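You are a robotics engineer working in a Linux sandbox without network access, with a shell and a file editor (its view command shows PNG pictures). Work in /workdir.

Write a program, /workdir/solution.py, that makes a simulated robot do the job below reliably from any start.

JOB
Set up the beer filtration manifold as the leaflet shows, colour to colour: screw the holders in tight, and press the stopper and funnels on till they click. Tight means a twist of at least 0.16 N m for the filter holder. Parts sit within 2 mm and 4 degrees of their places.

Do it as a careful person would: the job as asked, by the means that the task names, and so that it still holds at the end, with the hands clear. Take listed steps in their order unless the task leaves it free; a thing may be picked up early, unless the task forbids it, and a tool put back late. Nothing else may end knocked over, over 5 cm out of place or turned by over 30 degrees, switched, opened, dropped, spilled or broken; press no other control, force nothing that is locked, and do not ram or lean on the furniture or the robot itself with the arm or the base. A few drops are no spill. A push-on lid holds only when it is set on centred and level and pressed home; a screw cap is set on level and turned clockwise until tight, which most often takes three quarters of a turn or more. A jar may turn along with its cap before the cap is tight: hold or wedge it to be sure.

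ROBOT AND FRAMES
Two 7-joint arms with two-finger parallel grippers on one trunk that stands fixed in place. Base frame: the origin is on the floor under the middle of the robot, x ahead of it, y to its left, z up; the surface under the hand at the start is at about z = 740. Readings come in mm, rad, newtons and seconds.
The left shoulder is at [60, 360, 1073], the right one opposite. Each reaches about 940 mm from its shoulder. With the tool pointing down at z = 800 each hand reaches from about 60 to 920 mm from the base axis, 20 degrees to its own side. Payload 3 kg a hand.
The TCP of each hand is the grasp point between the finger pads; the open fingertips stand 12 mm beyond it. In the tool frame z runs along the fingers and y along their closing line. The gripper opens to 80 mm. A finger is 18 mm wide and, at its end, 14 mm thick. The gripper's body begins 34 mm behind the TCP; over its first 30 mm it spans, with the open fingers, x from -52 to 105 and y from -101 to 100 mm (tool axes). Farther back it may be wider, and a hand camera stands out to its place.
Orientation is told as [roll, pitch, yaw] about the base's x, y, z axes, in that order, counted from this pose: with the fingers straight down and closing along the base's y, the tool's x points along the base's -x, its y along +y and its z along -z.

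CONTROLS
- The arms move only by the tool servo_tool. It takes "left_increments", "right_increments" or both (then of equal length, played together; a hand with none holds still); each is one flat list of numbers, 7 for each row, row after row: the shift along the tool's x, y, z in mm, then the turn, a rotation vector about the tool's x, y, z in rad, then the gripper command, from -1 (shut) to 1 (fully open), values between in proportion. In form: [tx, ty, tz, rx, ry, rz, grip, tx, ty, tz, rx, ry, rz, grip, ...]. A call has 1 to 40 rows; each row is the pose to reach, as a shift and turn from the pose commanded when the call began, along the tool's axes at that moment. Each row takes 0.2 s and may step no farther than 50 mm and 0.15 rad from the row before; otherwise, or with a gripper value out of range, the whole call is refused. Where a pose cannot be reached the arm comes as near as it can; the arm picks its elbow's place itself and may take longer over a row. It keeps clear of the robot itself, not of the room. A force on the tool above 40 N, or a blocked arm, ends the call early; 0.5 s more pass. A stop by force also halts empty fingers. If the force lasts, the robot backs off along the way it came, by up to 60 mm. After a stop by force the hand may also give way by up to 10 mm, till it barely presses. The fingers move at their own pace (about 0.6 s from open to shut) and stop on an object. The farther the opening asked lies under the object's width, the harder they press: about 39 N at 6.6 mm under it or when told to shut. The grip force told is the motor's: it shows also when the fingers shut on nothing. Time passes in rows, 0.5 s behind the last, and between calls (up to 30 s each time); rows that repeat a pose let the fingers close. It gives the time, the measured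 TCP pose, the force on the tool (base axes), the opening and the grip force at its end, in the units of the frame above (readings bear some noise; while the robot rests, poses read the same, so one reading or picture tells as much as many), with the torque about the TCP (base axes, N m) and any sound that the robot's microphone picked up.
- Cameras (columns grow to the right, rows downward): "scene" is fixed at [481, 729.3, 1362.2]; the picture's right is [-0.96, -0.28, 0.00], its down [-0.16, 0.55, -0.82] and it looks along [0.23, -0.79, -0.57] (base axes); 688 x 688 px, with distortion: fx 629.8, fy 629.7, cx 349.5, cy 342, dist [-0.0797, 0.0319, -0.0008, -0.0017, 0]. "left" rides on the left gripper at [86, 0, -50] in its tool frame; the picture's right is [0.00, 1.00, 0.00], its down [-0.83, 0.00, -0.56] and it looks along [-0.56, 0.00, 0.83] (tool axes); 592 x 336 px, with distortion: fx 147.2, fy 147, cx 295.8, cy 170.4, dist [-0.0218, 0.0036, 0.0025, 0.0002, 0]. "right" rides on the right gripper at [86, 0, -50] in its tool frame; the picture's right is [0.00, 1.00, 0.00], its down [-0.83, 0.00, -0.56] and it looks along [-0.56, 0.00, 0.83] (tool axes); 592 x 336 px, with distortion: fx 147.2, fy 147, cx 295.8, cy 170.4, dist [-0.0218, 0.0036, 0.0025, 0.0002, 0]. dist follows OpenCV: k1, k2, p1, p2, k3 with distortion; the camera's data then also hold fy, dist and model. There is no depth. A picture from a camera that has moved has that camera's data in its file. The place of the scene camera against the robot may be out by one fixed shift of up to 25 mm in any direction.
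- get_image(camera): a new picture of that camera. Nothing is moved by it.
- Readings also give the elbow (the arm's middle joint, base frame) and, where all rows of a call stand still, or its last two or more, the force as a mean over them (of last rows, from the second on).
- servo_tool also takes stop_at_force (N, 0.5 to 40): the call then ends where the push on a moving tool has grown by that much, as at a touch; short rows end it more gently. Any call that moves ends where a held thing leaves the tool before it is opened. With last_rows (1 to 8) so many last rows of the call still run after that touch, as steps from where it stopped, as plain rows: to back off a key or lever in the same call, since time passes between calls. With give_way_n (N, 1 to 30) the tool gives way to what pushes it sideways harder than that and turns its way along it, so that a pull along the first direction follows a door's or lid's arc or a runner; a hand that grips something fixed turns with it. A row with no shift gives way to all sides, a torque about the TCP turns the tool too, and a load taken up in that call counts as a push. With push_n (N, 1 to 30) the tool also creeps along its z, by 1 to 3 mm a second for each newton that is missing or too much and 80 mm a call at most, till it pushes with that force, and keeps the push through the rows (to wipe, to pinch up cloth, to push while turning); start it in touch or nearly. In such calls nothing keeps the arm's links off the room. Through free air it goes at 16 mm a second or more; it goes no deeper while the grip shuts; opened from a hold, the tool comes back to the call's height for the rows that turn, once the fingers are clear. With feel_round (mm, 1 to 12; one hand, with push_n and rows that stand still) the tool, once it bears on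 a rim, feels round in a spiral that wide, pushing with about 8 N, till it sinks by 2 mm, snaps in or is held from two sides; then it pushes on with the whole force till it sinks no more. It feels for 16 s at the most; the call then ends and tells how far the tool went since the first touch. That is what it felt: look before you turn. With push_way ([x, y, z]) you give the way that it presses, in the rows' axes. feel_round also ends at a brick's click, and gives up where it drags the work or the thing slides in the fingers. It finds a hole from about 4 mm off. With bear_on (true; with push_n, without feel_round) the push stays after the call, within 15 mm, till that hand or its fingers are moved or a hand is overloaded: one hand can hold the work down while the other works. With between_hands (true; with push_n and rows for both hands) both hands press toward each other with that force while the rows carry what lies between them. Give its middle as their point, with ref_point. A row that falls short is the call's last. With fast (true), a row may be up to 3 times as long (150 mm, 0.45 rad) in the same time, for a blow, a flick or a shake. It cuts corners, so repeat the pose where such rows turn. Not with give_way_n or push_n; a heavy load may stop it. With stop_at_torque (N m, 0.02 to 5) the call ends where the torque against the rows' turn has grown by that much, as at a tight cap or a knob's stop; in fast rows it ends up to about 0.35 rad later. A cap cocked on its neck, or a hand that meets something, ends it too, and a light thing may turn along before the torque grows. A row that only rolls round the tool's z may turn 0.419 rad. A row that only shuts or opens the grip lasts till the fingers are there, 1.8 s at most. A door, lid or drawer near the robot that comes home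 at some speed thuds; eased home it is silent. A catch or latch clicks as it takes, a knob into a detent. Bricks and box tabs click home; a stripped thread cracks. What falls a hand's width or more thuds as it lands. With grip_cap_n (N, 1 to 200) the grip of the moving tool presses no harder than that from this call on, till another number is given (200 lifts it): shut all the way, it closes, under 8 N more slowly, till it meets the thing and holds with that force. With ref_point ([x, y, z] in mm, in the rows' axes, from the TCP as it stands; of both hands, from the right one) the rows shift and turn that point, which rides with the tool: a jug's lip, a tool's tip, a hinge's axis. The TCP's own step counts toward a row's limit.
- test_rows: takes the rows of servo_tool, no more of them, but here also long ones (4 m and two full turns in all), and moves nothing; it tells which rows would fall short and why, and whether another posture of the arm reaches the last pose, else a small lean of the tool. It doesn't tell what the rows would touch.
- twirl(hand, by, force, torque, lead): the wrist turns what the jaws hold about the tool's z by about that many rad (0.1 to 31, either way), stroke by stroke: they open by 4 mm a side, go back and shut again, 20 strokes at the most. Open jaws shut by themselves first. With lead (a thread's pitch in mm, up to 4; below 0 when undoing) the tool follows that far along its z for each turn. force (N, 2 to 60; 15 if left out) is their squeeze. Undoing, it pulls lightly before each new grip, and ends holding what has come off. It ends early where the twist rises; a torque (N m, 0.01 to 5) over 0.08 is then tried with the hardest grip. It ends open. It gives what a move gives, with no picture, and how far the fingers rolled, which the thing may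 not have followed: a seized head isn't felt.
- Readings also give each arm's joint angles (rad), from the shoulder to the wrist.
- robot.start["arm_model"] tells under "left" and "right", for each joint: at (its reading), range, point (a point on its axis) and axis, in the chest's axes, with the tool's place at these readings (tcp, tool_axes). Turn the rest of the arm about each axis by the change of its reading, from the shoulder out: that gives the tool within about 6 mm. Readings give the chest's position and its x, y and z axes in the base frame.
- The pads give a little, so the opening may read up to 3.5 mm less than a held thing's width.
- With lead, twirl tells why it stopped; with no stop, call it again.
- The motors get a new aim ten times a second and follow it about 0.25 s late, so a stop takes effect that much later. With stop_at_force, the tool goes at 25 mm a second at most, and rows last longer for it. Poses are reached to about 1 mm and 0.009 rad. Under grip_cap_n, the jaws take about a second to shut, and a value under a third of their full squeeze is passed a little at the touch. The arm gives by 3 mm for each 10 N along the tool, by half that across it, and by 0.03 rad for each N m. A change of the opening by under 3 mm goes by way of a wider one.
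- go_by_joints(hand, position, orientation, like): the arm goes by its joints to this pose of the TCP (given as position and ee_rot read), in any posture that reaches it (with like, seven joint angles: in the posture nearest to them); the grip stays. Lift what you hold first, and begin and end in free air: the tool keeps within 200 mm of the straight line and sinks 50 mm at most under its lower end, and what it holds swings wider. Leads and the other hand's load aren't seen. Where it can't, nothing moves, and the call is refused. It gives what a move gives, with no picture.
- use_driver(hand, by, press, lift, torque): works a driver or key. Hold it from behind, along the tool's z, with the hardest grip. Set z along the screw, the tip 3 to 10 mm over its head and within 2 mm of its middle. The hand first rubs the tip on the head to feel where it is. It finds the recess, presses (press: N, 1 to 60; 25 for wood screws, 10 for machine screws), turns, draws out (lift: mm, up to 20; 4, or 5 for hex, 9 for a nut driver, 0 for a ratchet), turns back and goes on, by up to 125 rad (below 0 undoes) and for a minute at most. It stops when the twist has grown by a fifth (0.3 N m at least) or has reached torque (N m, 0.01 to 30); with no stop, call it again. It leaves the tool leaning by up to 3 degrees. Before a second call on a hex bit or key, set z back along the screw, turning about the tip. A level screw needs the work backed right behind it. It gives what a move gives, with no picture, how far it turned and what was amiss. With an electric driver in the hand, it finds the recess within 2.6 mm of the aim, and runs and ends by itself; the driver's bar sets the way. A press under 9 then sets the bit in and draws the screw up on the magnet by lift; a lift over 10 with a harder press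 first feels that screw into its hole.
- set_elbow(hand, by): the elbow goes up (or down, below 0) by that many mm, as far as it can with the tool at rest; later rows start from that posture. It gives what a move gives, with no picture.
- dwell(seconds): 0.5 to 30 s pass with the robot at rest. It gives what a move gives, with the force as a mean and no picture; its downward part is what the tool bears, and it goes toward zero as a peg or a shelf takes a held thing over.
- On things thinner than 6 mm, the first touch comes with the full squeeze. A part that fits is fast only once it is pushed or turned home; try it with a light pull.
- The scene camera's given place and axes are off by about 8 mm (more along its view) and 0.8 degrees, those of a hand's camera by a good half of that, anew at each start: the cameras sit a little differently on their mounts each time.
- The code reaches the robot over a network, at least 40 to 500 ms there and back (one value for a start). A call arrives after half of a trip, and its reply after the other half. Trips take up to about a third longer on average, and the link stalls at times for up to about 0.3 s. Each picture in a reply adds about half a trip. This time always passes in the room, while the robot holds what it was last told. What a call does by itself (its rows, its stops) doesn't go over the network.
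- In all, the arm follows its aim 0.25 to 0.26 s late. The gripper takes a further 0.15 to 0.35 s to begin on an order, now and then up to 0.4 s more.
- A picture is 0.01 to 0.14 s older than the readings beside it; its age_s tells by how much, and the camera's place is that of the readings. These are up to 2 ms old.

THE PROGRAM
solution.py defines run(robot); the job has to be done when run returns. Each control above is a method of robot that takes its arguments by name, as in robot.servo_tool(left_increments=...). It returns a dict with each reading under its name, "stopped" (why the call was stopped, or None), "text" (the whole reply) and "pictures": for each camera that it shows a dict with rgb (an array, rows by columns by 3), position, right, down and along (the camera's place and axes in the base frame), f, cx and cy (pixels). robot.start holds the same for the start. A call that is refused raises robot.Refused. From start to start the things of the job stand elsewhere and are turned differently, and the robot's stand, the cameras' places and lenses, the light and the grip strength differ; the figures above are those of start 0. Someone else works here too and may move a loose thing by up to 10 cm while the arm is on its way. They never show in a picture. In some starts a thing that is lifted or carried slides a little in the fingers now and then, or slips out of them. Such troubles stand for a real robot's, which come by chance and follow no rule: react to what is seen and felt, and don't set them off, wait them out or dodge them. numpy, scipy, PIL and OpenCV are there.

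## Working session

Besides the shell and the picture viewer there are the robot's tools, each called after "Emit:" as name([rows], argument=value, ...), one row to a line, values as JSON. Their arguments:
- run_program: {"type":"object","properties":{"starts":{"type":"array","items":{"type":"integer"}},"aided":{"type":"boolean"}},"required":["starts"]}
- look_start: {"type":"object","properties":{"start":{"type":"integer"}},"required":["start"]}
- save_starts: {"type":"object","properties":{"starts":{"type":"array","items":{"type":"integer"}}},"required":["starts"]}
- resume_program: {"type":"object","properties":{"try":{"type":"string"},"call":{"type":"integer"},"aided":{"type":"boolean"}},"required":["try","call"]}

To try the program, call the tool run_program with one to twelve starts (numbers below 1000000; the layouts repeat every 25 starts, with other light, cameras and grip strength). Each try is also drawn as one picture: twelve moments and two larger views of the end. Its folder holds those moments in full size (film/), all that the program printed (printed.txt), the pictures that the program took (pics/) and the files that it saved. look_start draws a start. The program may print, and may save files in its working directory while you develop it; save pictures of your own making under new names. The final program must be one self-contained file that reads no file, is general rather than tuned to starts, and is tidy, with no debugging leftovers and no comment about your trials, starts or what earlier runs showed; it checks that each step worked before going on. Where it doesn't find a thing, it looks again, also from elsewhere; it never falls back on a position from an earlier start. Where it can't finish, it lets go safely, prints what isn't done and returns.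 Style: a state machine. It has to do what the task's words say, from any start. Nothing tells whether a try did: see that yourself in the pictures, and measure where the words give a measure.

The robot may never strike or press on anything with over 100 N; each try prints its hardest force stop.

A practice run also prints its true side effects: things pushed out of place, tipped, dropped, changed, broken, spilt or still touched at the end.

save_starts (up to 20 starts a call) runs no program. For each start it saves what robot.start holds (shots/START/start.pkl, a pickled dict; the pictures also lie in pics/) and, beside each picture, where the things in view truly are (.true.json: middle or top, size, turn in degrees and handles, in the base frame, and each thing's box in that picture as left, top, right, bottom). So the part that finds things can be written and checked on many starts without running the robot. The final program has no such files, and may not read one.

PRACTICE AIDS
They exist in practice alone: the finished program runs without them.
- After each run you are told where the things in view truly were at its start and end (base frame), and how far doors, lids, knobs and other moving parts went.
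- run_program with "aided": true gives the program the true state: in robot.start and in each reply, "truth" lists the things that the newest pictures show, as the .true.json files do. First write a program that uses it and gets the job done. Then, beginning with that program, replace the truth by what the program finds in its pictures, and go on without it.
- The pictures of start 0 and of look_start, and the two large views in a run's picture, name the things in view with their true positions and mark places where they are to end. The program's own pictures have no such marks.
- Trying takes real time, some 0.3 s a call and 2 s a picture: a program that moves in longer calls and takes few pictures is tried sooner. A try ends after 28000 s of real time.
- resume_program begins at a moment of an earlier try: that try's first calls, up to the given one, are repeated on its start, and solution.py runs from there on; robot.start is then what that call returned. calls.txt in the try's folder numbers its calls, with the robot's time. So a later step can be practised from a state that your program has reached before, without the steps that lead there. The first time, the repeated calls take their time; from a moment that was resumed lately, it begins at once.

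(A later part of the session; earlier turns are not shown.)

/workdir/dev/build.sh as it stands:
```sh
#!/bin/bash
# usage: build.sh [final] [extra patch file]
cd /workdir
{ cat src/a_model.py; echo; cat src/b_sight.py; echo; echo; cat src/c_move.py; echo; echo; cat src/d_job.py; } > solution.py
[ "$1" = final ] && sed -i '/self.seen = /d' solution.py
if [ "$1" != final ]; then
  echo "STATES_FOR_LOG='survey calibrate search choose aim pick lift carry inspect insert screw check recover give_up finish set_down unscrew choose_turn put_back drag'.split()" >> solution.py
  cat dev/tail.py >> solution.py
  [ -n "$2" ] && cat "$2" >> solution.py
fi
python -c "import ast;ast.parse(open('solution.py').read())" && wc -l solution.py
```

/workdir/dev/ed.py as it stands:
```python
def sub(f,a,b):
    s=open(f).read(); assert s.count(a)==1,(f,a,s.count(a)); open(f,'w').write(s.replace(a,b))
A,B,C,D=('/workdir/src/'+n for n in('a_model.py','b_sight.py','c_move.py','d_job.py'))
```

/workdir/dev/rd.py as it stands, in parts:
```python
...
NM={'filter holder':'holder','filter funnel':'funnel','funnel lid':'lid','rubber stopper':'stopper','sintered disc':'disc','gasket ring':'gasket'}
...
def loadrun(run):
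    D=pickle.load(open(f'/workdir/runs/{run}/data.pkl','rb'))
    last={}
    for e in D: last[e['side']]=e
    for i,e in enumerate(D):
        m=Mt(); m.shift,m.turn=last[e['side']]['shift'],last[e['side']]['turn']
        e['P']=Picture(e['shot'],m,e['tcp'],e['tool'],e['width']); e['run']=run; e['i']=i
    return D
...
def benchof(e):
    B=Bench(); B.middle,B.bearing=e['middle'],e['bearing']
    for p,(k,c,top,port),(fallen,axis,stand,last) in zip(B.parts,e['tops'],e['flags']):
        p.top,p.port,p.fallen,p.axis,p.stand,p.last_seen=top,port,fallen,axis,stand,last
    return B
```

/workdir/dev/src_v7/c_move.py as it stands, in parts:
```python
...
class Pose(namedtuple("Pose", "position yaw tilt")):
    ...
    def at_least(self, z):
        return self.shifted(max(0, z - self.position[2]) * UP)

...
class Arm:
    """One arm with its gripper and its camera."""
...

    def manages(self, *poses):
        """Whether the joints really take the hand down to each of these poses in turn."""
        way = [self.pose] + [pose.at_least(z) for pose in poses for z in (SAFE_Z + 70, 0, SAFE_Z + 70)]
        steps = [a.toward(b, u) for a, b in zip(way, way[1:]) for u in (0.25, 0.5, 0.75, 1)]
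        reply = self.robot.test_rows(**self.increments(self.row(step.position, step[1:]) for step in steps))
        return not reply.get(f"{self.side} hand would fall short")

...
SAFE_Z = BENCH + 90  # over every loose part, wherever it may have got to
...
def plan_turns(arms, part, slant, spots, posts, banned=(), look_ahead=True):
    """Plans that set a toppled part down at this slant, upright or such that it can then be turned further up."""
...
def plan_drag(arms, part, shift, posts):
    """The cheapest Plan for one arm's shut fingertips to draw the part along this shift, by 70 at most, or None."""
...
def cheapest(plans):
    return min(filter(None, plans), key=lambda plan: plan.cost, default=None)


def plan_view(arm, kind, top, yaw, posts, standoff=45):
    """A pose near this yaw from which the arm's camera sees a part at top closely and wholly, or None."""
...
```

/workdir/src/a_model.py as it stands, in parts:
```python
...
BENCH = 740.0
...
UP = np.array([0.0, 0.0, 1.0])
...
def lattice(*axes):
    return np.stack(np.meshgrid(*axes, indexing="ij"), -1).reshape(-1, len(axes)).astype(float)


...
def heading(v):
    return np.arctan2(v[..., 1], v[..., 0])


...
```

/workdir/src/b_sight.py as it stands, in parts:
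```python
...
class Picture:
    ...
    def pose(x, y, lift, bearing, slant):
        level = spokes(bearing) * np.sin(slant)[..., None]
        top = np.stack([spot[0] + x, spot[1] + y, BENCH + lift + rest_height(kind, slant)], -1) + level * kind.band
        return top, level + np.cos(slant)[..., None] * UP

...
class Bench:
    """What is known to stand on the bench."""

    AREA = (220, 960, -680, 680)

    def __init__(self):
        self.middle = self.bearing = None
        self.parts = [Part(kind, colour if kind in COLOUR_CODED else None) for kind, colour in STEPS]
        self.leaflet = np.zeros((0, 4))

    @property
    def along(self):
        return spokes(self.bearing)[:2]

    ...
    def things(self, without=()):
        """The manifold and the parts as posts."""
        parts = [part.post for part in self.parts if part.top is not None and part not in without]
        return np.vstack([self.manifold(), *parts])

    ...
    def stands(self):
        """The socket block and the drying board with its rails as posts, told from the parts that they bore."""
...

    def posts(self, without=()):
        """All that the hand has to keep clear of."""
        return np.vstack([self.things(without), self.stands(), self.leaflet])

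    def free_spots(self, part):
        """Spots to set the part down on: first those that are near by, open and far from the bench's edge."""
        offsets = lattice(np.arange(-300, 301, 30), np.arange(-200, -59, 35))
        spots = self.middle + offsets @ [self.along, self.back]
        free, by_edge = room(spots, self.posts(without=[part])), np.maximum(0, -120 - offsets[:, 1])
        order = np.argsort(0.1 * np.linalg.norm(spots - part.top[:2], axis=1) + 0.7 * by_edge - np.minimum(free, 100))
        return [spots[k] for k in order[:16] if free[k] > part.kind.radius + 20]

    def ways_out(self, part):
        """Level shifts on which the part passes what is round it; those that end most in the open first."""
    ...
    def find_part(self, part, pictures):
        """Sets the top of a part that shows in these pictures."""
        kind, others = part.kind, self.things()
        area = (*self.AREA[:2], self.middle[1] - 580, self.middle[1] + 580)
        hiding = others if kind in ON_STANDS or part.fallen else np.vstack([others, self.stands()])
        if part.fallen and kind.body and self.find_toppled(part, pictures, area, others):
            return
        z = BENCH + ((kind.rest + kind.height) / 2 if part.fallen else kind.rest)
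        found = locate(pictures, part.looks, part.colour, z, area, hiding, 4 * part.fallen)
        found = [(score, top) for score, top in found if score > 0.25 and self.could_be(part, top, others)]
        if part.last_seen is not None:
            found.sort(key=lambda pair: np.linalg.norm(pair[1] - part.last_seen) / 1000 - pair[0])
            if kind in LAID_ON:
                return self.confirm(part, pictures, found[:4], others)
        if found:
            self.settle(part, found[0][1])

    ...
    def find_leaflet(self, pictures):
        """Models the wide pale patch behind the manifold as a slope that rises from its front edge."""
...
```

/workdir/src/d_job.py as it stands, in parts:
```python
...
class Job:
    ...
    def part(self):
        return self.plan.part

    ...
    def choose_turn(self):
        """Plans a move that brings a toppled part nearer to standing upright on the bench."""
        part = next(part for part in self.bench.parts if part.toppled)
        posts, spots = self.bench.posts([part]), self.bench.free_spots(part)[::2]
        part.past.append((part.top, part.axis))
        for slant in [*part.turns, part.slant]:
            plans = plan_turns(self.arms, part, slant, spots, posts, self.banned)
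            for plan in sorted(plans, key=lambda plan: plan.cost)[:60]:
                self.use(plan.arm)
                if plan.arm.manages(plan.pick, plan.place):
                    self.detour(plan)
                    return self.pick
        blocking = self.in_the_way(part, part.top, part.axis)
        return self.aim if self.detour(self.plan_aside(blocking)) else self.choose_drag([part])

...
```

View /workdir/runs/040_start11/film.png

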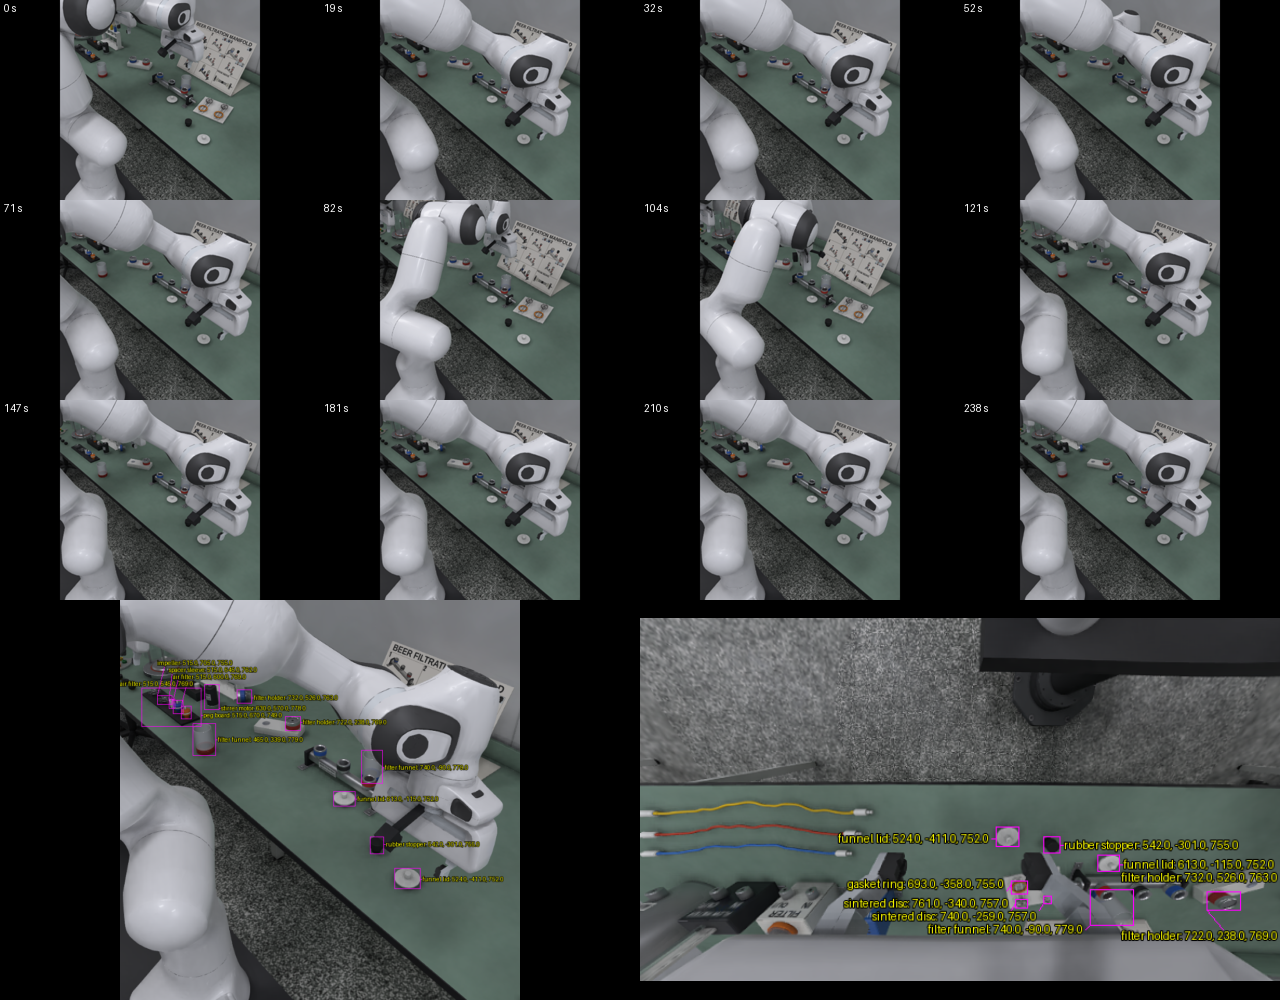

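```bash
cd /workdir/dev; python - <<'EOF'
from rd import *
D=loadrun('040_start11')
ims=[cv2.resize(D[i]['shot']['rgb'][...,::-1],None,fx=1.5,fy=1.5,interpolation=cv2.INTER_CUBIC) for i in (0,23,25,27)]
cv2.imwrite('a.png',np.vstack([np.hstack(ims[:2]),np.hstack(ims[2:])]))
print([D[i]['tcp'] for i in (0,23,25,27)])
seen={}
for e in D:
    for t in e['truth']:
        if t['name'] not in NM: seen[(t['name'],tuple(t['centre'][:2]))]=t
for t in seen.values(): print(t['name'],t['centre'],t['size'],t['foot_top_z'])
EOF
```

```text
[array([420. , 429.8, 999.3]), array([727.5, 535.7, 846. ]), array([767.3, 504.6, 939.7]), array([753.2, 567. , 964.3])]
air filter [515.0, 545.0, 769.0] [30.0, 30.0, 43.0] [748.0, 791.0]
air filter [515.0, 600.0, 769.0] [30.0, 30.0, 43.0] [748.0, 791.0]
stirrer motor [630.0, 570.0, 778.0] [40.0, 40.0, 76.0] [740.0, 816.0]
spacer sleeve [515.0, 645.0, 762.0] [16.0, 16.0, 28.0] [748.0, 776.0]
hose plug [456.0, -758.0, 748.0] [16.0, 16.0, 43.0] [738.0, 757.0]
socket block [699.0, 278.0, 752.0] [150.0, 60.0, 24.0] [740.0, 764.0]
hose plug [516.0, -798.0, 748.0] [16.0, 16.0, 43.0] [738.0, 757.0]
peg board [515.0, 670.0, 749.0] [300.0, 70.0, 18.0] [740.0, 758.0]
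impeller [515.0, 705.0, 755.0] [48.0, 42.0, 14.0] [748.0, 762.0]
sparger tube [735.0, 595.0, 829.0] [18.0, 18.0, 154.0] [752.0, 906.0]
manifold leaflet [966.0, -93.0, 873.0] [420.0, 193.0, 265.0] [740.0, 1005.0]
drying board [717.0, -308.0, 746.0] [160.0, 140.0, 13.0] [740.0, 753.0]
temperature probe [735.0, 645.0, 829.0] [18.0, 18.0, 134.0] [762.0, 896.0]
sparger tube [735.0, 596.0, 829.0] [18.0, 18.0, 154.0] [752.0, 906.0]
probe rack [735.0, 670.0, 801.0] [220.0, 70.0, 122.0] [740.0, 862.0]
port stopper [630.0, 670.0, 772.0] [18.0, 18.0, 40.0] [752.0, 792.0]
sparger tube [742.0, 595.0, 829.0] [18.0, 18.0, 154.0] [752.0, 906.0]
temperature probe [739.0, 645.0, 829.0] [18.0, 18.0, 134.0] [762.0, 896.0]
probe rack [737.0, 670.0, 801.0] [220.0, 70.0, 122.0] [740.0, 862.0]
sparger tube [742.0, 596.0, 829.0] [18.0, 18.0, 154.0] [752.0, 906.0]
```

View /workdir/dev/a.png

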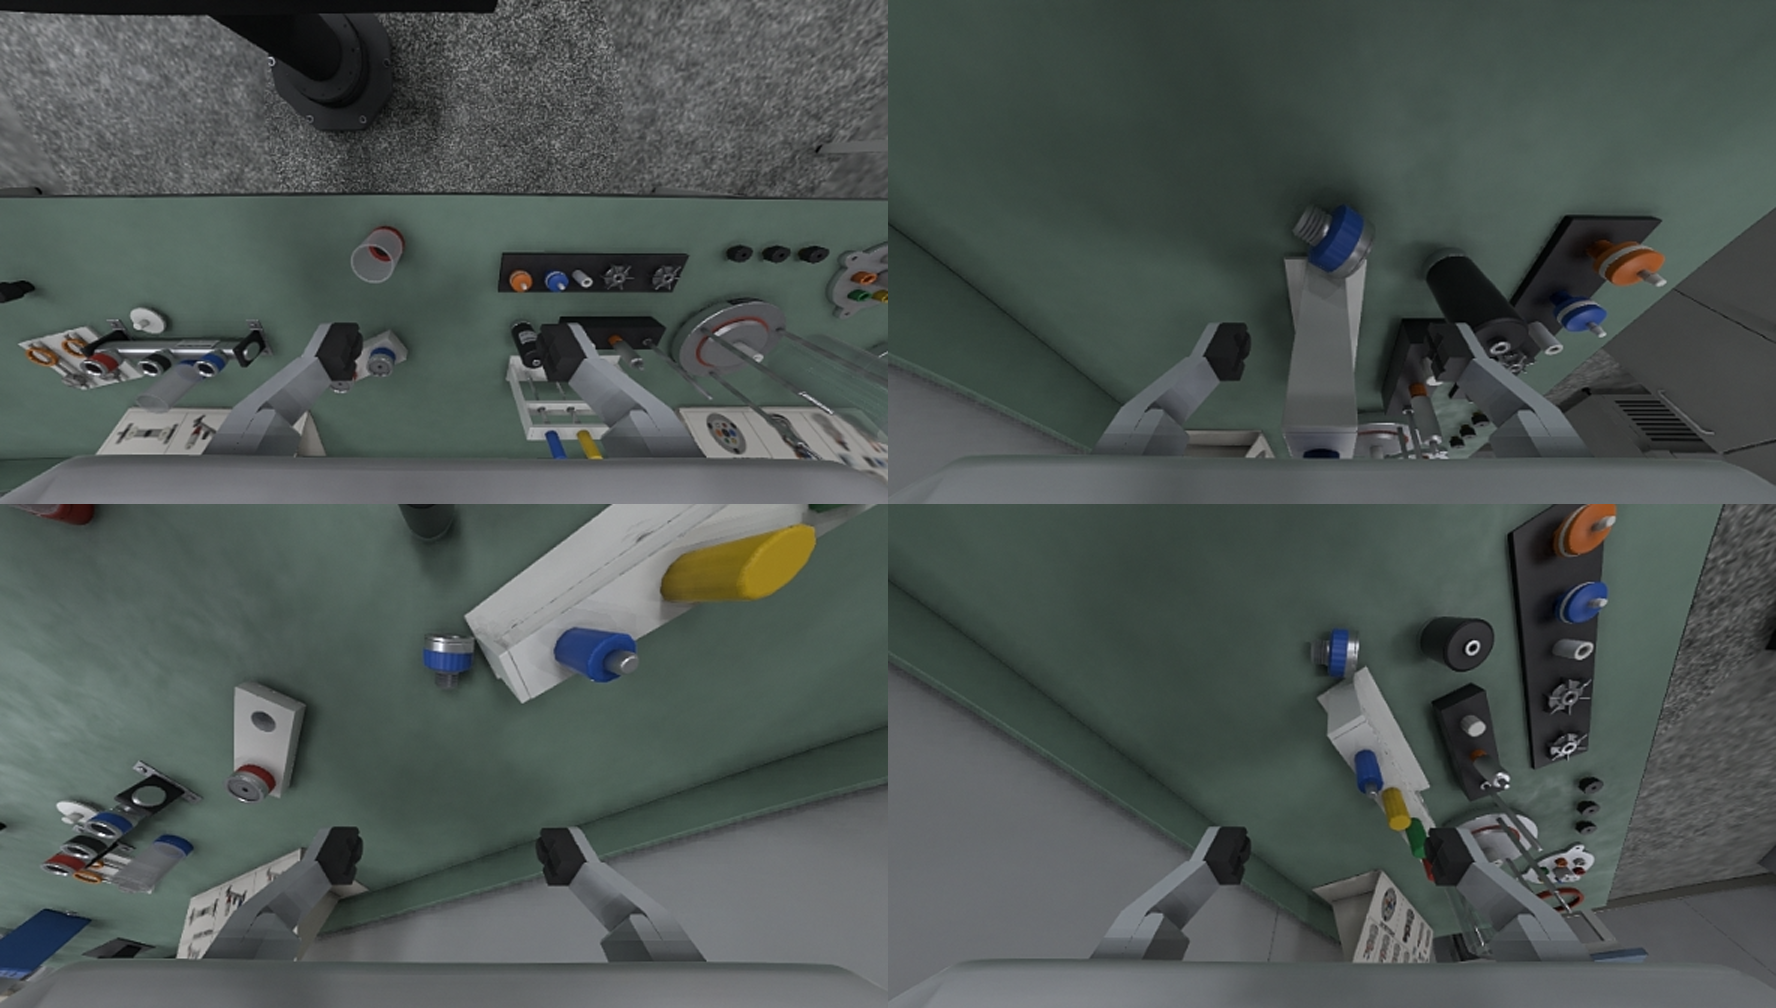

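```bash
cd /workdir/dev; cat > e3.py <<'EOF'
from ed import *
sub(B,'''    AREA = (220, 960, -680, 680)
''','''    AREA = (220, 960, -680, 680)
    SIDE = 600  # how far the work place goes to either side of the manifold
''')
sub(B,'''    def posts(self, without=()):
        """All that the hand has to keep clear of."""
        return np.vstack([self.things(without), self.stands(), self.leaflet])
''','''    def neighbours(self):
        """Posts that stand for the other equipment on either side of the work place."""
        sides = np.outer((-1, 1), self.SIDE + np.array([40, 100, 160])).ravel()
        return lattice(self.middle[0] + np.arange(-240, 361, 40), self.middle[1] + sides, (40,), (BENCH + 170,))

    def posts(self, without=()):
        """All that the hand has to keep clear of."""
        return np.vstack([self.things(without), self.stands(), self.leaflet, self.neighbours()])
''')
sub(B,'self.middle[1] - 580, self.middle[1] + 580)','self.middle[1] - self.SIDE + 20, self.middle[1] + self.SIDE - 20)')
sub(C,'''    def manages(self, *poses):
        """Whether the joints really take the hand down to each of these poses in turn."""
        way = [self.pose] + [pose.at_least(z) for pose in poses for z in (SAFE_Z + 70, 0, SAFE_Z + 70)]''','''    def manages(self, poses, height):
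        """Whether the joints really take the hand from that height down to each of these poses in turn."""
        way = [self.pose] + [pose.at_least(z) for pose in poses for z in (height, 0, height)]''')
sub(D,'plan.arm.manages(plan.pick, plan.place)','plan.arm.manages((plan.pick, plan.place), SAFE_Z + 30 + part.kind.height)')
EOF
python e3.py; cd ..; awk 'length>120{print FILENAME": "FNR}' src/*.py; dev/build.sh dev dev/p_cur.py; grep -n "DROPPED\|^\[recover\]" runs/040_start11/log.txt runs/040_start12/log.txt | head; sed -n 80,92p runs/040_start11/calls.txt | cut -c1-150
```

```text
1720 solution.py
runs/040_start11/log.txt:73:   DROPPED blue holder 0.10 [675.4 289.2 885.2] ([722.0, 238.0, 769.0], 0)
runs/040_start11/log.txt:74:[recover] t144 #85 blue holder blue left
runs/040_start11/log.txt:94:[recover] t177 #102 blue holder blue left
runs/040_start11/log.txt:110:[recover] t203 #115 blue holder blue left
runs/040_start11/log.txt:126:[recover] t231 #128 blue holder blue left
runs/040_start12/log.txt:83:   DROPPED blue holder 0.19 [649.4 353.4 886. ] ([657.0, 313.0, 769.0], 0)
runs/040_start12/log.txt:84:[recover] t146 #90 blue holder blue left
runs/040_start12/log.txt:119:[recover] t206 #118 blue holder  left
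runs/040_start12/log.txt:151:[recover] t260 #142 blue holder  left
runs/040_start12/log.txt:183:[recover] t315 #167 blue holder  left
80 135.1 s servo_tool
81 137.5 s servo_tool
82 139.3 s servo_tool
83 140.9 s servo_tool
84 142.9 s servo_tool
85 144.0 s dwell
86 145.1 s dwell
87 146.9 s servo_tool
88 148.7 s servo_tool
89 150.7 s servo_tool
90 153.3 s servo_tool
91 154.4 s dwell
92 154.5 s get_image
```

```bash
cd /workdir/dev; cat > w10.py <<'EOF'
from rd import *
class R: start={'pictures':{s:{'position':np.zeros(3),'right':[0,1,0],'down':[-1,0,0],'along':[0,0,1]} for s in('left','right')},'left_position':[0,0,0],'right_position':[0,0,0]}
arms=[Arm(R,'left'),Arm(R,'right')]
for run,top,axis in(('040_start11',[728.6,529.4,786.7],None),('040_start12',[527.8,621.1,740.2],-UP)):
    D=loadrun(run); e=[e for e in D if e['state']=='inspect'][0]; B=benchof(e); B.find_leaflet([x['P'] for x in D]); p=B.parts[0]; top=np.array(top)
    print(run,B.middle)
    ahead=heading(top-arms[0].shoulder)
    for y in ahead+np.array([.9,-.9,-2.7]): print('  view',y,plan_view(arms[0],p.kind,top+(46*UP if axis is not None else 0),y,B.posts(),80))
    if axis is not None:
        p.top,p.axis=top,axis; posts=B.posts([p]); spots=B.free_spots(p)[::2]
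        for slant in [*p.turns,p.slant]:
            pl=cheapest(plan_turns(arms,p,slant,spots,posts)); print('  ',slant,pl and (pl.cost,pl.pick,pl.place))
        for s in B.ways_out(p)[:12]:
            pl=plan_drag(arms,p,s,posts); print('   drag',s,pl and (pl.cost,pl.pick))
EOF
OMP_NUM_THREADS=1 python w10.py
```

```text
040_start11 [660.04 -60.33]
  view 1.1481434320813237 Pose(position=array([728.6, 495.4, 885. ]), yaw=np.float64(1.5707963267948966), tilt=0)
  view -0.6518565679186763 Pose(position=array([728.6, 495.4, 885. ]), yaw=np.float64(1.5707963267948966), tilt=0)
  view -2.4518565679186763 Pose(position=array([728.6, 495.4, 885. ]), yaw=np.float64(1.5707963267948966), tilt=0)
040_start12 [559.8   40.07]
  view 1.4090746789143132 Pose(position=array([522.48, 587.52, 885.  ]), yaw=np.float64(1.413716694115407), tilt=0)
  view -0.3909253210856868 Pose(position=array([532.04, 625.34, 935.  ]), yaw=np.float64(0.7853981633974483), tilt=0)
  view -2.190925321085687 Pose(position=array([532.04, 625.34, 935.  ]), yaw=np.float64(0.7853981633974483), tilt=0)
   1.77 None
   3.141592653589793 None
   drag [-155.56 -155.56    0.  ] (np.float64(24.72673440537731), Pose(position=array([527.8 , 618.45, 801.19]), yaw=np.float64(1.5707963267948966), tilt=np.float64(-0.6)))
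   drag [ -80.   -138.56    0.  ] (np.float64(24.72673440537731), Pose(position=array([527.8 , 618.45, 801.19]), yaw=np.float64(1.5707963267948966), tilt=np.float64(-0.6)))
   drag [ -41.41 -154.55    0.  ] (np.float64(24.72673440537731), Pose(position=array([527.8 , 618.45, 801.19]), yaw=np.float64(1.5707963267948966), tilt=np.float64(-0.6)))
   drag [-110.   -190.53    0.  ] (np.float64(24.72673440537731), Pose(position=array([527.8 , 618.45, 801.19]), yaw=np.float64(1.5707963267948966), tilt=np.float64(-0.6)))
   drag [-113.14 -113.14    0.  ] (np.float64(24.72673440537731), Pose(position=array([527.8 , 618.45, 801.19]), yaw=np.float64(1.5707963267948966), tilt=np.float64(-0.6)))
   drag [  -0. -110.    0.] (np.float64(24.72673440537731), Pose(position=array([527.8 , 618.45, 801.19]), yaw=np.float64(1.5707963267948966), tilt=np.float64(-0.6)))
   drag [ -28.47 -106.25    0.  ] (np.float64(24.72673440537731), Pose(position=array([527.8 , 618.45, 801.19]), yaw=np.float64(1.5707963267948966), tilt=np.float64(-0.6)))
   drag [ -56.94 -212.5     0.  ] (np.float64(24.72673440537731), Pose(position=array([527.8 , 618.45, 801.19]), yaw=np.float64(1.5707963267948966), tilt=np.float64(-0.6)))
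   drag [  28.47 -106.25    0.  ] (np.float64(24.72673440537731), Pose(position=array([527.8 , 618.45, 801.19]), yaw=np.float64(1.5707963267948966), tilt=np.float64(-0.6)))
   drag [  -0. -160.    0.] (np.float64(24.72673440537731), Pose(position=array([527.8 , 618.45, 801.19]), yaw=np.float64(1.5707963267948966), tilt=np.float64(-0.6)))
   drag [  -0. -220.    0.] (np.float64(24.72673440537731), Pose(position=array([527.8 , 618.45, 801.19]), yaw=np.float64(1.5707963267948966), tilt=np.float64(-0.6)))
   drag [ 190.53 -110.      0.  ] (np.float64(24.72673440537731), Pose(position=array([527.8 , 618.45, 801.19]), yaw=np.float64(1.5707963267948966), tilt=np.float64(-0.6)))
```

```bash
cd /workdir; dev/build.sh final; cp solution.py dev/final_v3.py; python -m pyflakes solution.py 2>&1 | head; grep -n "seen = \|truth\|open(" solution.py
```

```text
1603 solution.py
python3.13: No module named pyflakes
87:        self.last_seen = self.stand = None
108:            self.top = self.last_seen = self.top + shift
301:            seen = (np.einsum("ni,nij->nj", marks - tcps, axes) - self.shift) @ self.turn
478:    seen = []
483:    seen = np.float32(np.vstack(seen))
484:    seen = seen[np.isfinite(seen).all(1)]
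1563:        part.last_seen = spot
```

Emit:
run_program(starts=[409,410,411,412,414,415])

```text
start 409: the program ran to its end; ended at 1350 s after 589 calls; force stops 0; side effects: none; picture: runs/041_start409/film.png
truly, at the start (base frame, mm): sintered disc middle [622.0, -308.0, 757.0], turned -71.0 degrees; gasket ring middle [556.0, -331.0, 755.0], turned -71.0 degrees; funnel lid middle [614.0, -37.0, 752.0], turned 17.0 degrees; sintered disc middle [650.0, -387.0, 757.0], turned -71.0 degrees; gasket ring middle [584.0, -410.0, 755.0], turned -71.0 degrees; funnel lid middle [412.0, -384.0, 752.0], turned -146.0 degrees; filter holder middle [608.0, 249.0, 769.0], turned -98.0 degrees; filter funnel middle [457.0, 319.0, 779.0], turned 35.0 degrees; filter holder middle [595.0, 160.0, 769.0], turned -98.0 degrees; filter funnel middle [509.0, 113.0, 780.0], turned 9.0 degrees; rubber stopper middle [386.0, -73.0, 755.0], turned -20.0 degrees; socket block middle [601.0, 205.0, 752.0], turned -98.0 degrees; drying board middle [603.0, -359.0, 746.0], turned -71.0 degrees; manifold leaflet middle [820.0, -33.0, 873.0], turned -93.0 degrees
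truly, at the end (base frame, mm): sintered disc middle [559.0, -155.0, 841.0], turned -61.0 degrees; funnel lid middle [560.0, -155.0, 917.0], turned 19.0 degrees; gasket ring middle [559.0, -155.0, 843.0], turned -66.0 degrees; funnel lid middle [560.0, 36.0, 917.0], turned -127.0 degrees; filter holder middle [560.0, 35.0, 817.0], turned -101.0 degrees; filter funnel middle [560.0, 35.0, 872.0], turned 16.0 degrees; filter holder middle [560.0, -155.0, 817.0], turned -126.0 degrees; filter funnel middle [560.0, -155.0, 872.0], turned -4.0 degrees; rubber stopper middle [560.0, -60.0, 813.0], turned -61.0 degrees; socket block middle [601.0, 205.0, 752.0], turned -98.0 degrees; drying board middle [603.0, -359.0, 746.0], turned -71.0 degrees
carry: the right arm was stopped: stopped in row 10 (right hand): the held thing left the tool; the commanded pose is now the measured one
carry: the right arm was stopped: stopped in row 11 (right hand): the held thing left the tool; the commanded pose is now the measured one
lift: the lid didn't come up
The manifold is set up.

start 410: the program ran to its end; ended at 1021 s after 458 calls; force stops 0; side effects: none; picture: runs/041_start410/film.png
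truly, at the start (base frame, mm): sintered disc middle [716.0, -218.0, 757.0], turned -86.0 degrees; gasket ring middle [646.0, -224.0, 755.0], turned -86.0 degrees; funnel lid middle [525.0, -234.0, 752.0], turned 76.0 degrees; sintered disc middle [722.0, -302.0, 757.0], turned -86.0 degrees; gasket ring middle [653.0, -307.0, 755.0], turned -86.0 degrees; funnel lid middle [767.0, -120.0, 752.0], turned -158.0 degrees; filter holder middle [723.0, 384.0, 769.0], turned -123.0 degrees; filter funnel middle [522.0, 314.0, 779.0], turned -162.0 degrees; filter holder middle [674.0, 308.0, 769.0], turned -123.0 degrees; filter funnel middle [719.0, 79.0, 779.0], turned -83.0 degrees; rubber stopper middle [791.0, -30.0, 755.0], turned -112.0 degrees; drying board middle [684.0, -263.0, 746.0], turned -86.0 degrees; socket block middle [698.0, 346.0, 752.0], turned -123.0 degrees; manifold leaflet middle [957.0, 131.0, 873.0], turned -87.0 degrees
truly, at the end (base frame, mm): sintered disc middle [660.0, -55.0, 841.0], turned -85.0 degrees; gasket ring middle [660.0, -55.0, 843.0], turned -86.0 degrees; funnel lid middle [659.0, 136.0, 917.0], turned 85.0 degrees; funnel lid middle [660.0, -55.0, 917.0], turned -158.0 degrees; filter holder middle [660.0, 135.0, 817.0], turned -124.0 degrees; filter funnel middle [660.0, 135.0, 872.0], turned -171.0 degrees; filter holder middle [660.0, -55.0, 817.0], turned -132.0 degrees; filter funnel middle [660.0, -55.0, 872.0], turned -101.0 degrees; rubber stopper middle [660.0, 40.0, 813.0], turned -85.0 degrees; drying board middle [684.0, -263.0, 746.0], turned -86.0 degrees
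The manifold is set up.

start 411: the program ran to its end; ended at 986 s after 427 calls; force stops 0; side effects: none; picture: runs/041_start411/film.png
truly, at the start (base frame, mm): sintered disc middle [740.0, -259.0, 757.0], turned -75.0 degrees; gasket ring middle [672.0, -277.0, 755.0], turned -75.0 degrees; funnel lid middle [613.0, -115.0, 752.0], turned 44.0 degrees; sintered disc middle [761.0, -340.0, 757.0], turned -75.0 degrees; gasket ring middle [693.0, -358.0, 755.0], turned -75.0 degrees; funnel lid middle [524.0, -411.0, 752.0], turned -148.0 degrees; filter holder middle [677.0, 317.0, 769.0], turned -60.0 degrees; filter funnel middle [740.0, -90.0, 779.0], turned 30.0 degrees; filter holder middle [721.0, 239.0, 769.0], turned -60.0 degrees; filter funnel middle [465.0, 339.0, 779.0], turned 83.0 degrees; rubber stopper middle [542.0, -301.0, 755.0], turned -97.0 degrees; socket block middle [699.0, 278.0, 752.0], turned -60.0 degrees; drying board middle [717.0, -308.0, 746.0], turned -75.0 degrees
truly, at the end (base frame, mm): gasket ring middle [660.0, -155.0, 843.0], turned -39.0 degrees; funnel lid middle [660.0, -156.0, 917.0], turned 71.0 degrees; funnel lid middle [660.0, 35.0, 917.0], turned -130.0 degrees; filter holder middle [660.0, 35.0, 817.0], turned -71.0 degrees; filter funnel middle [660.0, 35.0, 872.0], turned 39.0 degrees; filter holder middle [660.0, -155.0, 817.0], turned -63.0 degrees; filter funnel middle [660.0, -155.0, 872.0], turned 65.0 degrees; rubber stopper middle [660.0, -60.0, 813.0], turned -88.0 degrees; socket block middle [699.0, 278.0, 752.0], turned -60.0 degrees
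The manifold is set up.

start 412: the program ran to its end; ended at 1003 s after 466 calls; force stops 0; side effects: none; picture: runs/041_start412/film.png
truly, at the start (base frame, mm): sintered disc middle [609.0, -219.0, 757.0], turned -85.0 degrees; gasket ring middle [540.0, -224.0, 755.0], turned -85.0 degrees; funnel lid middle [372.0, -358.0, 752.0], turned 153.0 degrees; sintered disc middle [616.0, -302.0, 757.0], turned -85.0 degrees; gasket ring middle [547.0, -308.0, 755.0], turned -85.0 degrees; funnel lid middle [496.0, 83.0, 752.0], turned 126.0 degrees; filter holder middle [669.0, 403.0, 769.0], turned -98.0 degrees; filter funnel middle [561.0, 273.0, 779.0], turned 69.0 degrees; filter holder middle [657.0, 314.0, 769.0], turned -98.0 degrees; filter funnel middle [429.0, 254.0, 779.0], turned -90.0 degrees; rubber stopper middle [394.0, 38.0, 755.0], turned 114.0 degrees; socket block middle [663.0, 358.0, 752.0], turned -98.0 degrees; drying board middle [578.0, -263.0, 746.0], turned -85.0 degrees; manifold leaflet middle [809.0, -87.0, 873.0], turned -79.0 degrees
truly, at the end (base frame, mm): funnel lid middle [560.0, 135.0, 917.0], turned 170.0 degrees; funnel lid middle [560.0, -55.0, 917.0], turned 118.0 degrees; filter holder middle [560.0, 135.0, 817.0], turned -104.0 degrees; filter funnel middle [560.0, 135.0, 872.0], turned 69.0 degrees; filter holder middle [560.0, -55.0, 817.0], turned -107.0 degrees; filter funnel middle [560.0, -55.0, 872.0], turned -99.0 degrees; rubber stopper middle [560.0, 40.0, 813.0], turned 114.0 degrees; drying board middle [578.0, -263.0, 746.0], turned -85.0 degrees; socket block middle [662.0, 358.0, 752.0], turned -98.0 degrees
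pick: the lid has gone
The manifold is set up.

start 414: the program ran to its end; ended at 990 s after 405 calls; force stops 0; side effects: none; picture: runs/041_start414/film.png
truly, at the start (base frame, mm): sintered disc middle [588.0, -236.0, 757.0], turned -75.0 degrees; gasket ring middle [520.0, -254.0, 755.0], turned -75.0 degrees; funnel lid middle [417.0, -183.0, 752.0], turned 61.0 degrees; sintered disc middle [610.0, -317.0, 757.0], turned -75.0 degrees; gasket ring middle [542.0, -335.0, 755.0], turned -75.0 degrees; funnel lid middle [488.0, -17.0, 752.0], turned 2.0 degrees; filter holder middle [705.0, 350.0, 769.0], turned -82.0 degrees; filter funnel middle [421.0, 316.0, 779.0], turned -164.0 degrees; filter holder middle [717.0, 261.0, 769.0], turned -82.0 degrees; filter funnel middle [544.0, 258.0, 779.0], turned -168.0 degrees; rubber stopper middle [611.0, 357.0, 755.0], turned -175.0 degrees; socket block middle [711.0, 306.0, 752.0], turned -82.0 degrees; drying board middle [565.0, -285.0, 746.0], turned -75.0 degrees; sparger tube middle [685.0, 645.0, 829.0], turned -90.0 degrees; manifold leaflet middle [839.0, -85.0, 873.0], turned -98.0 degrees; stirrer motor middle [580.0, 620.0, 778.0], turned -90.0 degrees
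truly, at the end (base frame, mm): sintered disc middle [610.0, -105.0, 841.0], turned -84.0 degrees; gasket ring middle [610.0, -105.0, 843.0], turned -75.0 degrees; funnel lid middle [610.0, 85.0, 917.0], turned 70.0 degrees; funnel lid middle [610.0, -104.0, 917.0], turned -7.0 degrees; filter holder middle [610.0, 85.0, 817.0], turned -87.0 degrees; filter funnel middle [610.0, 85.0, 872.0], turned -173.0 degrees; filter holder middle [610.0, -105.0, 817.0], turned -97.0 degrees; filter funnel middle [610.0, -105.0, 872.0], turned -177.0 degrees; rubber stopper middle [610.0, -10.0, 813.0], turned 167.0 degrees; drying board middle [565.0, -285.0, 746.0], turned -75.0 degrees
The manifold is set up.

start 415: the program ran to its end; ended at 910 s after 403 calls; force stops 0; side effects: none; picture: runs/041_start415/film.png
truly, at the start (base frame, mm): sintered disc middle [628.0, -222.0, 757.0], turned -109.0 degrees; gasket ring middle [562.0, -199.0, 755.0], turned -109.0 degrees; funnel lid middle [556.0, -65.0, 752.0], turned 167.0 degrees; sintered disc middle [601.0, -302.0, 757.0], turned -109.0 degrees; gasket ring middle [535.0, -279.0, 755.0], turned -109.0 degrees; funnel lid middle [523.0, 105.0, 752.0], turned 176.0 degrees; filter holder middle [748.0, 428.0, 769.0], turned -68.0 degrees; filter funnel middle [424.0, 126.0, 779.0], turned -19.0 degrees; filter holder middle [781.0, 344.0, 769.0], turned -68.0 degrees; filter funnel middle [747.0, 158.0, 779.0], turned -75.0 degrees; rubber stopper middle [783.0, -43.0, 755.0], turned -72.0 degrees; drying board middle [581.0, -251.0, 746.0], turned -109.0 degrees; socket block middle [764.0, 386.0, 752.0], turned -68.0 degrees
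truly, at the end (base frame, mm): funnel lid middle [661.0, -4.0, 917.0], turned 167.0 degrees; funnel lid middle [661.0, 186.0, 917.0], turned -177.0 degrees; filter holder middle [660.0, 185.0, 817.0], turned -75.0 degrees; filter funnel middle [660.0, 185.0, 872.0], turned -10.0 degrees; filter holder middle [660.0, -5.0, 817.0], turned -83.0 degrees; filter funnel middle [660.0, -5.0, 872.0], turned -111.0 degrees; rubber stopper middle [660.0, 90.0, 813.0], turned -72.0 degrees; drying board middle [581.0, -251.0, 746.0], turned -109.0 degrees
The manifold is set up.
```

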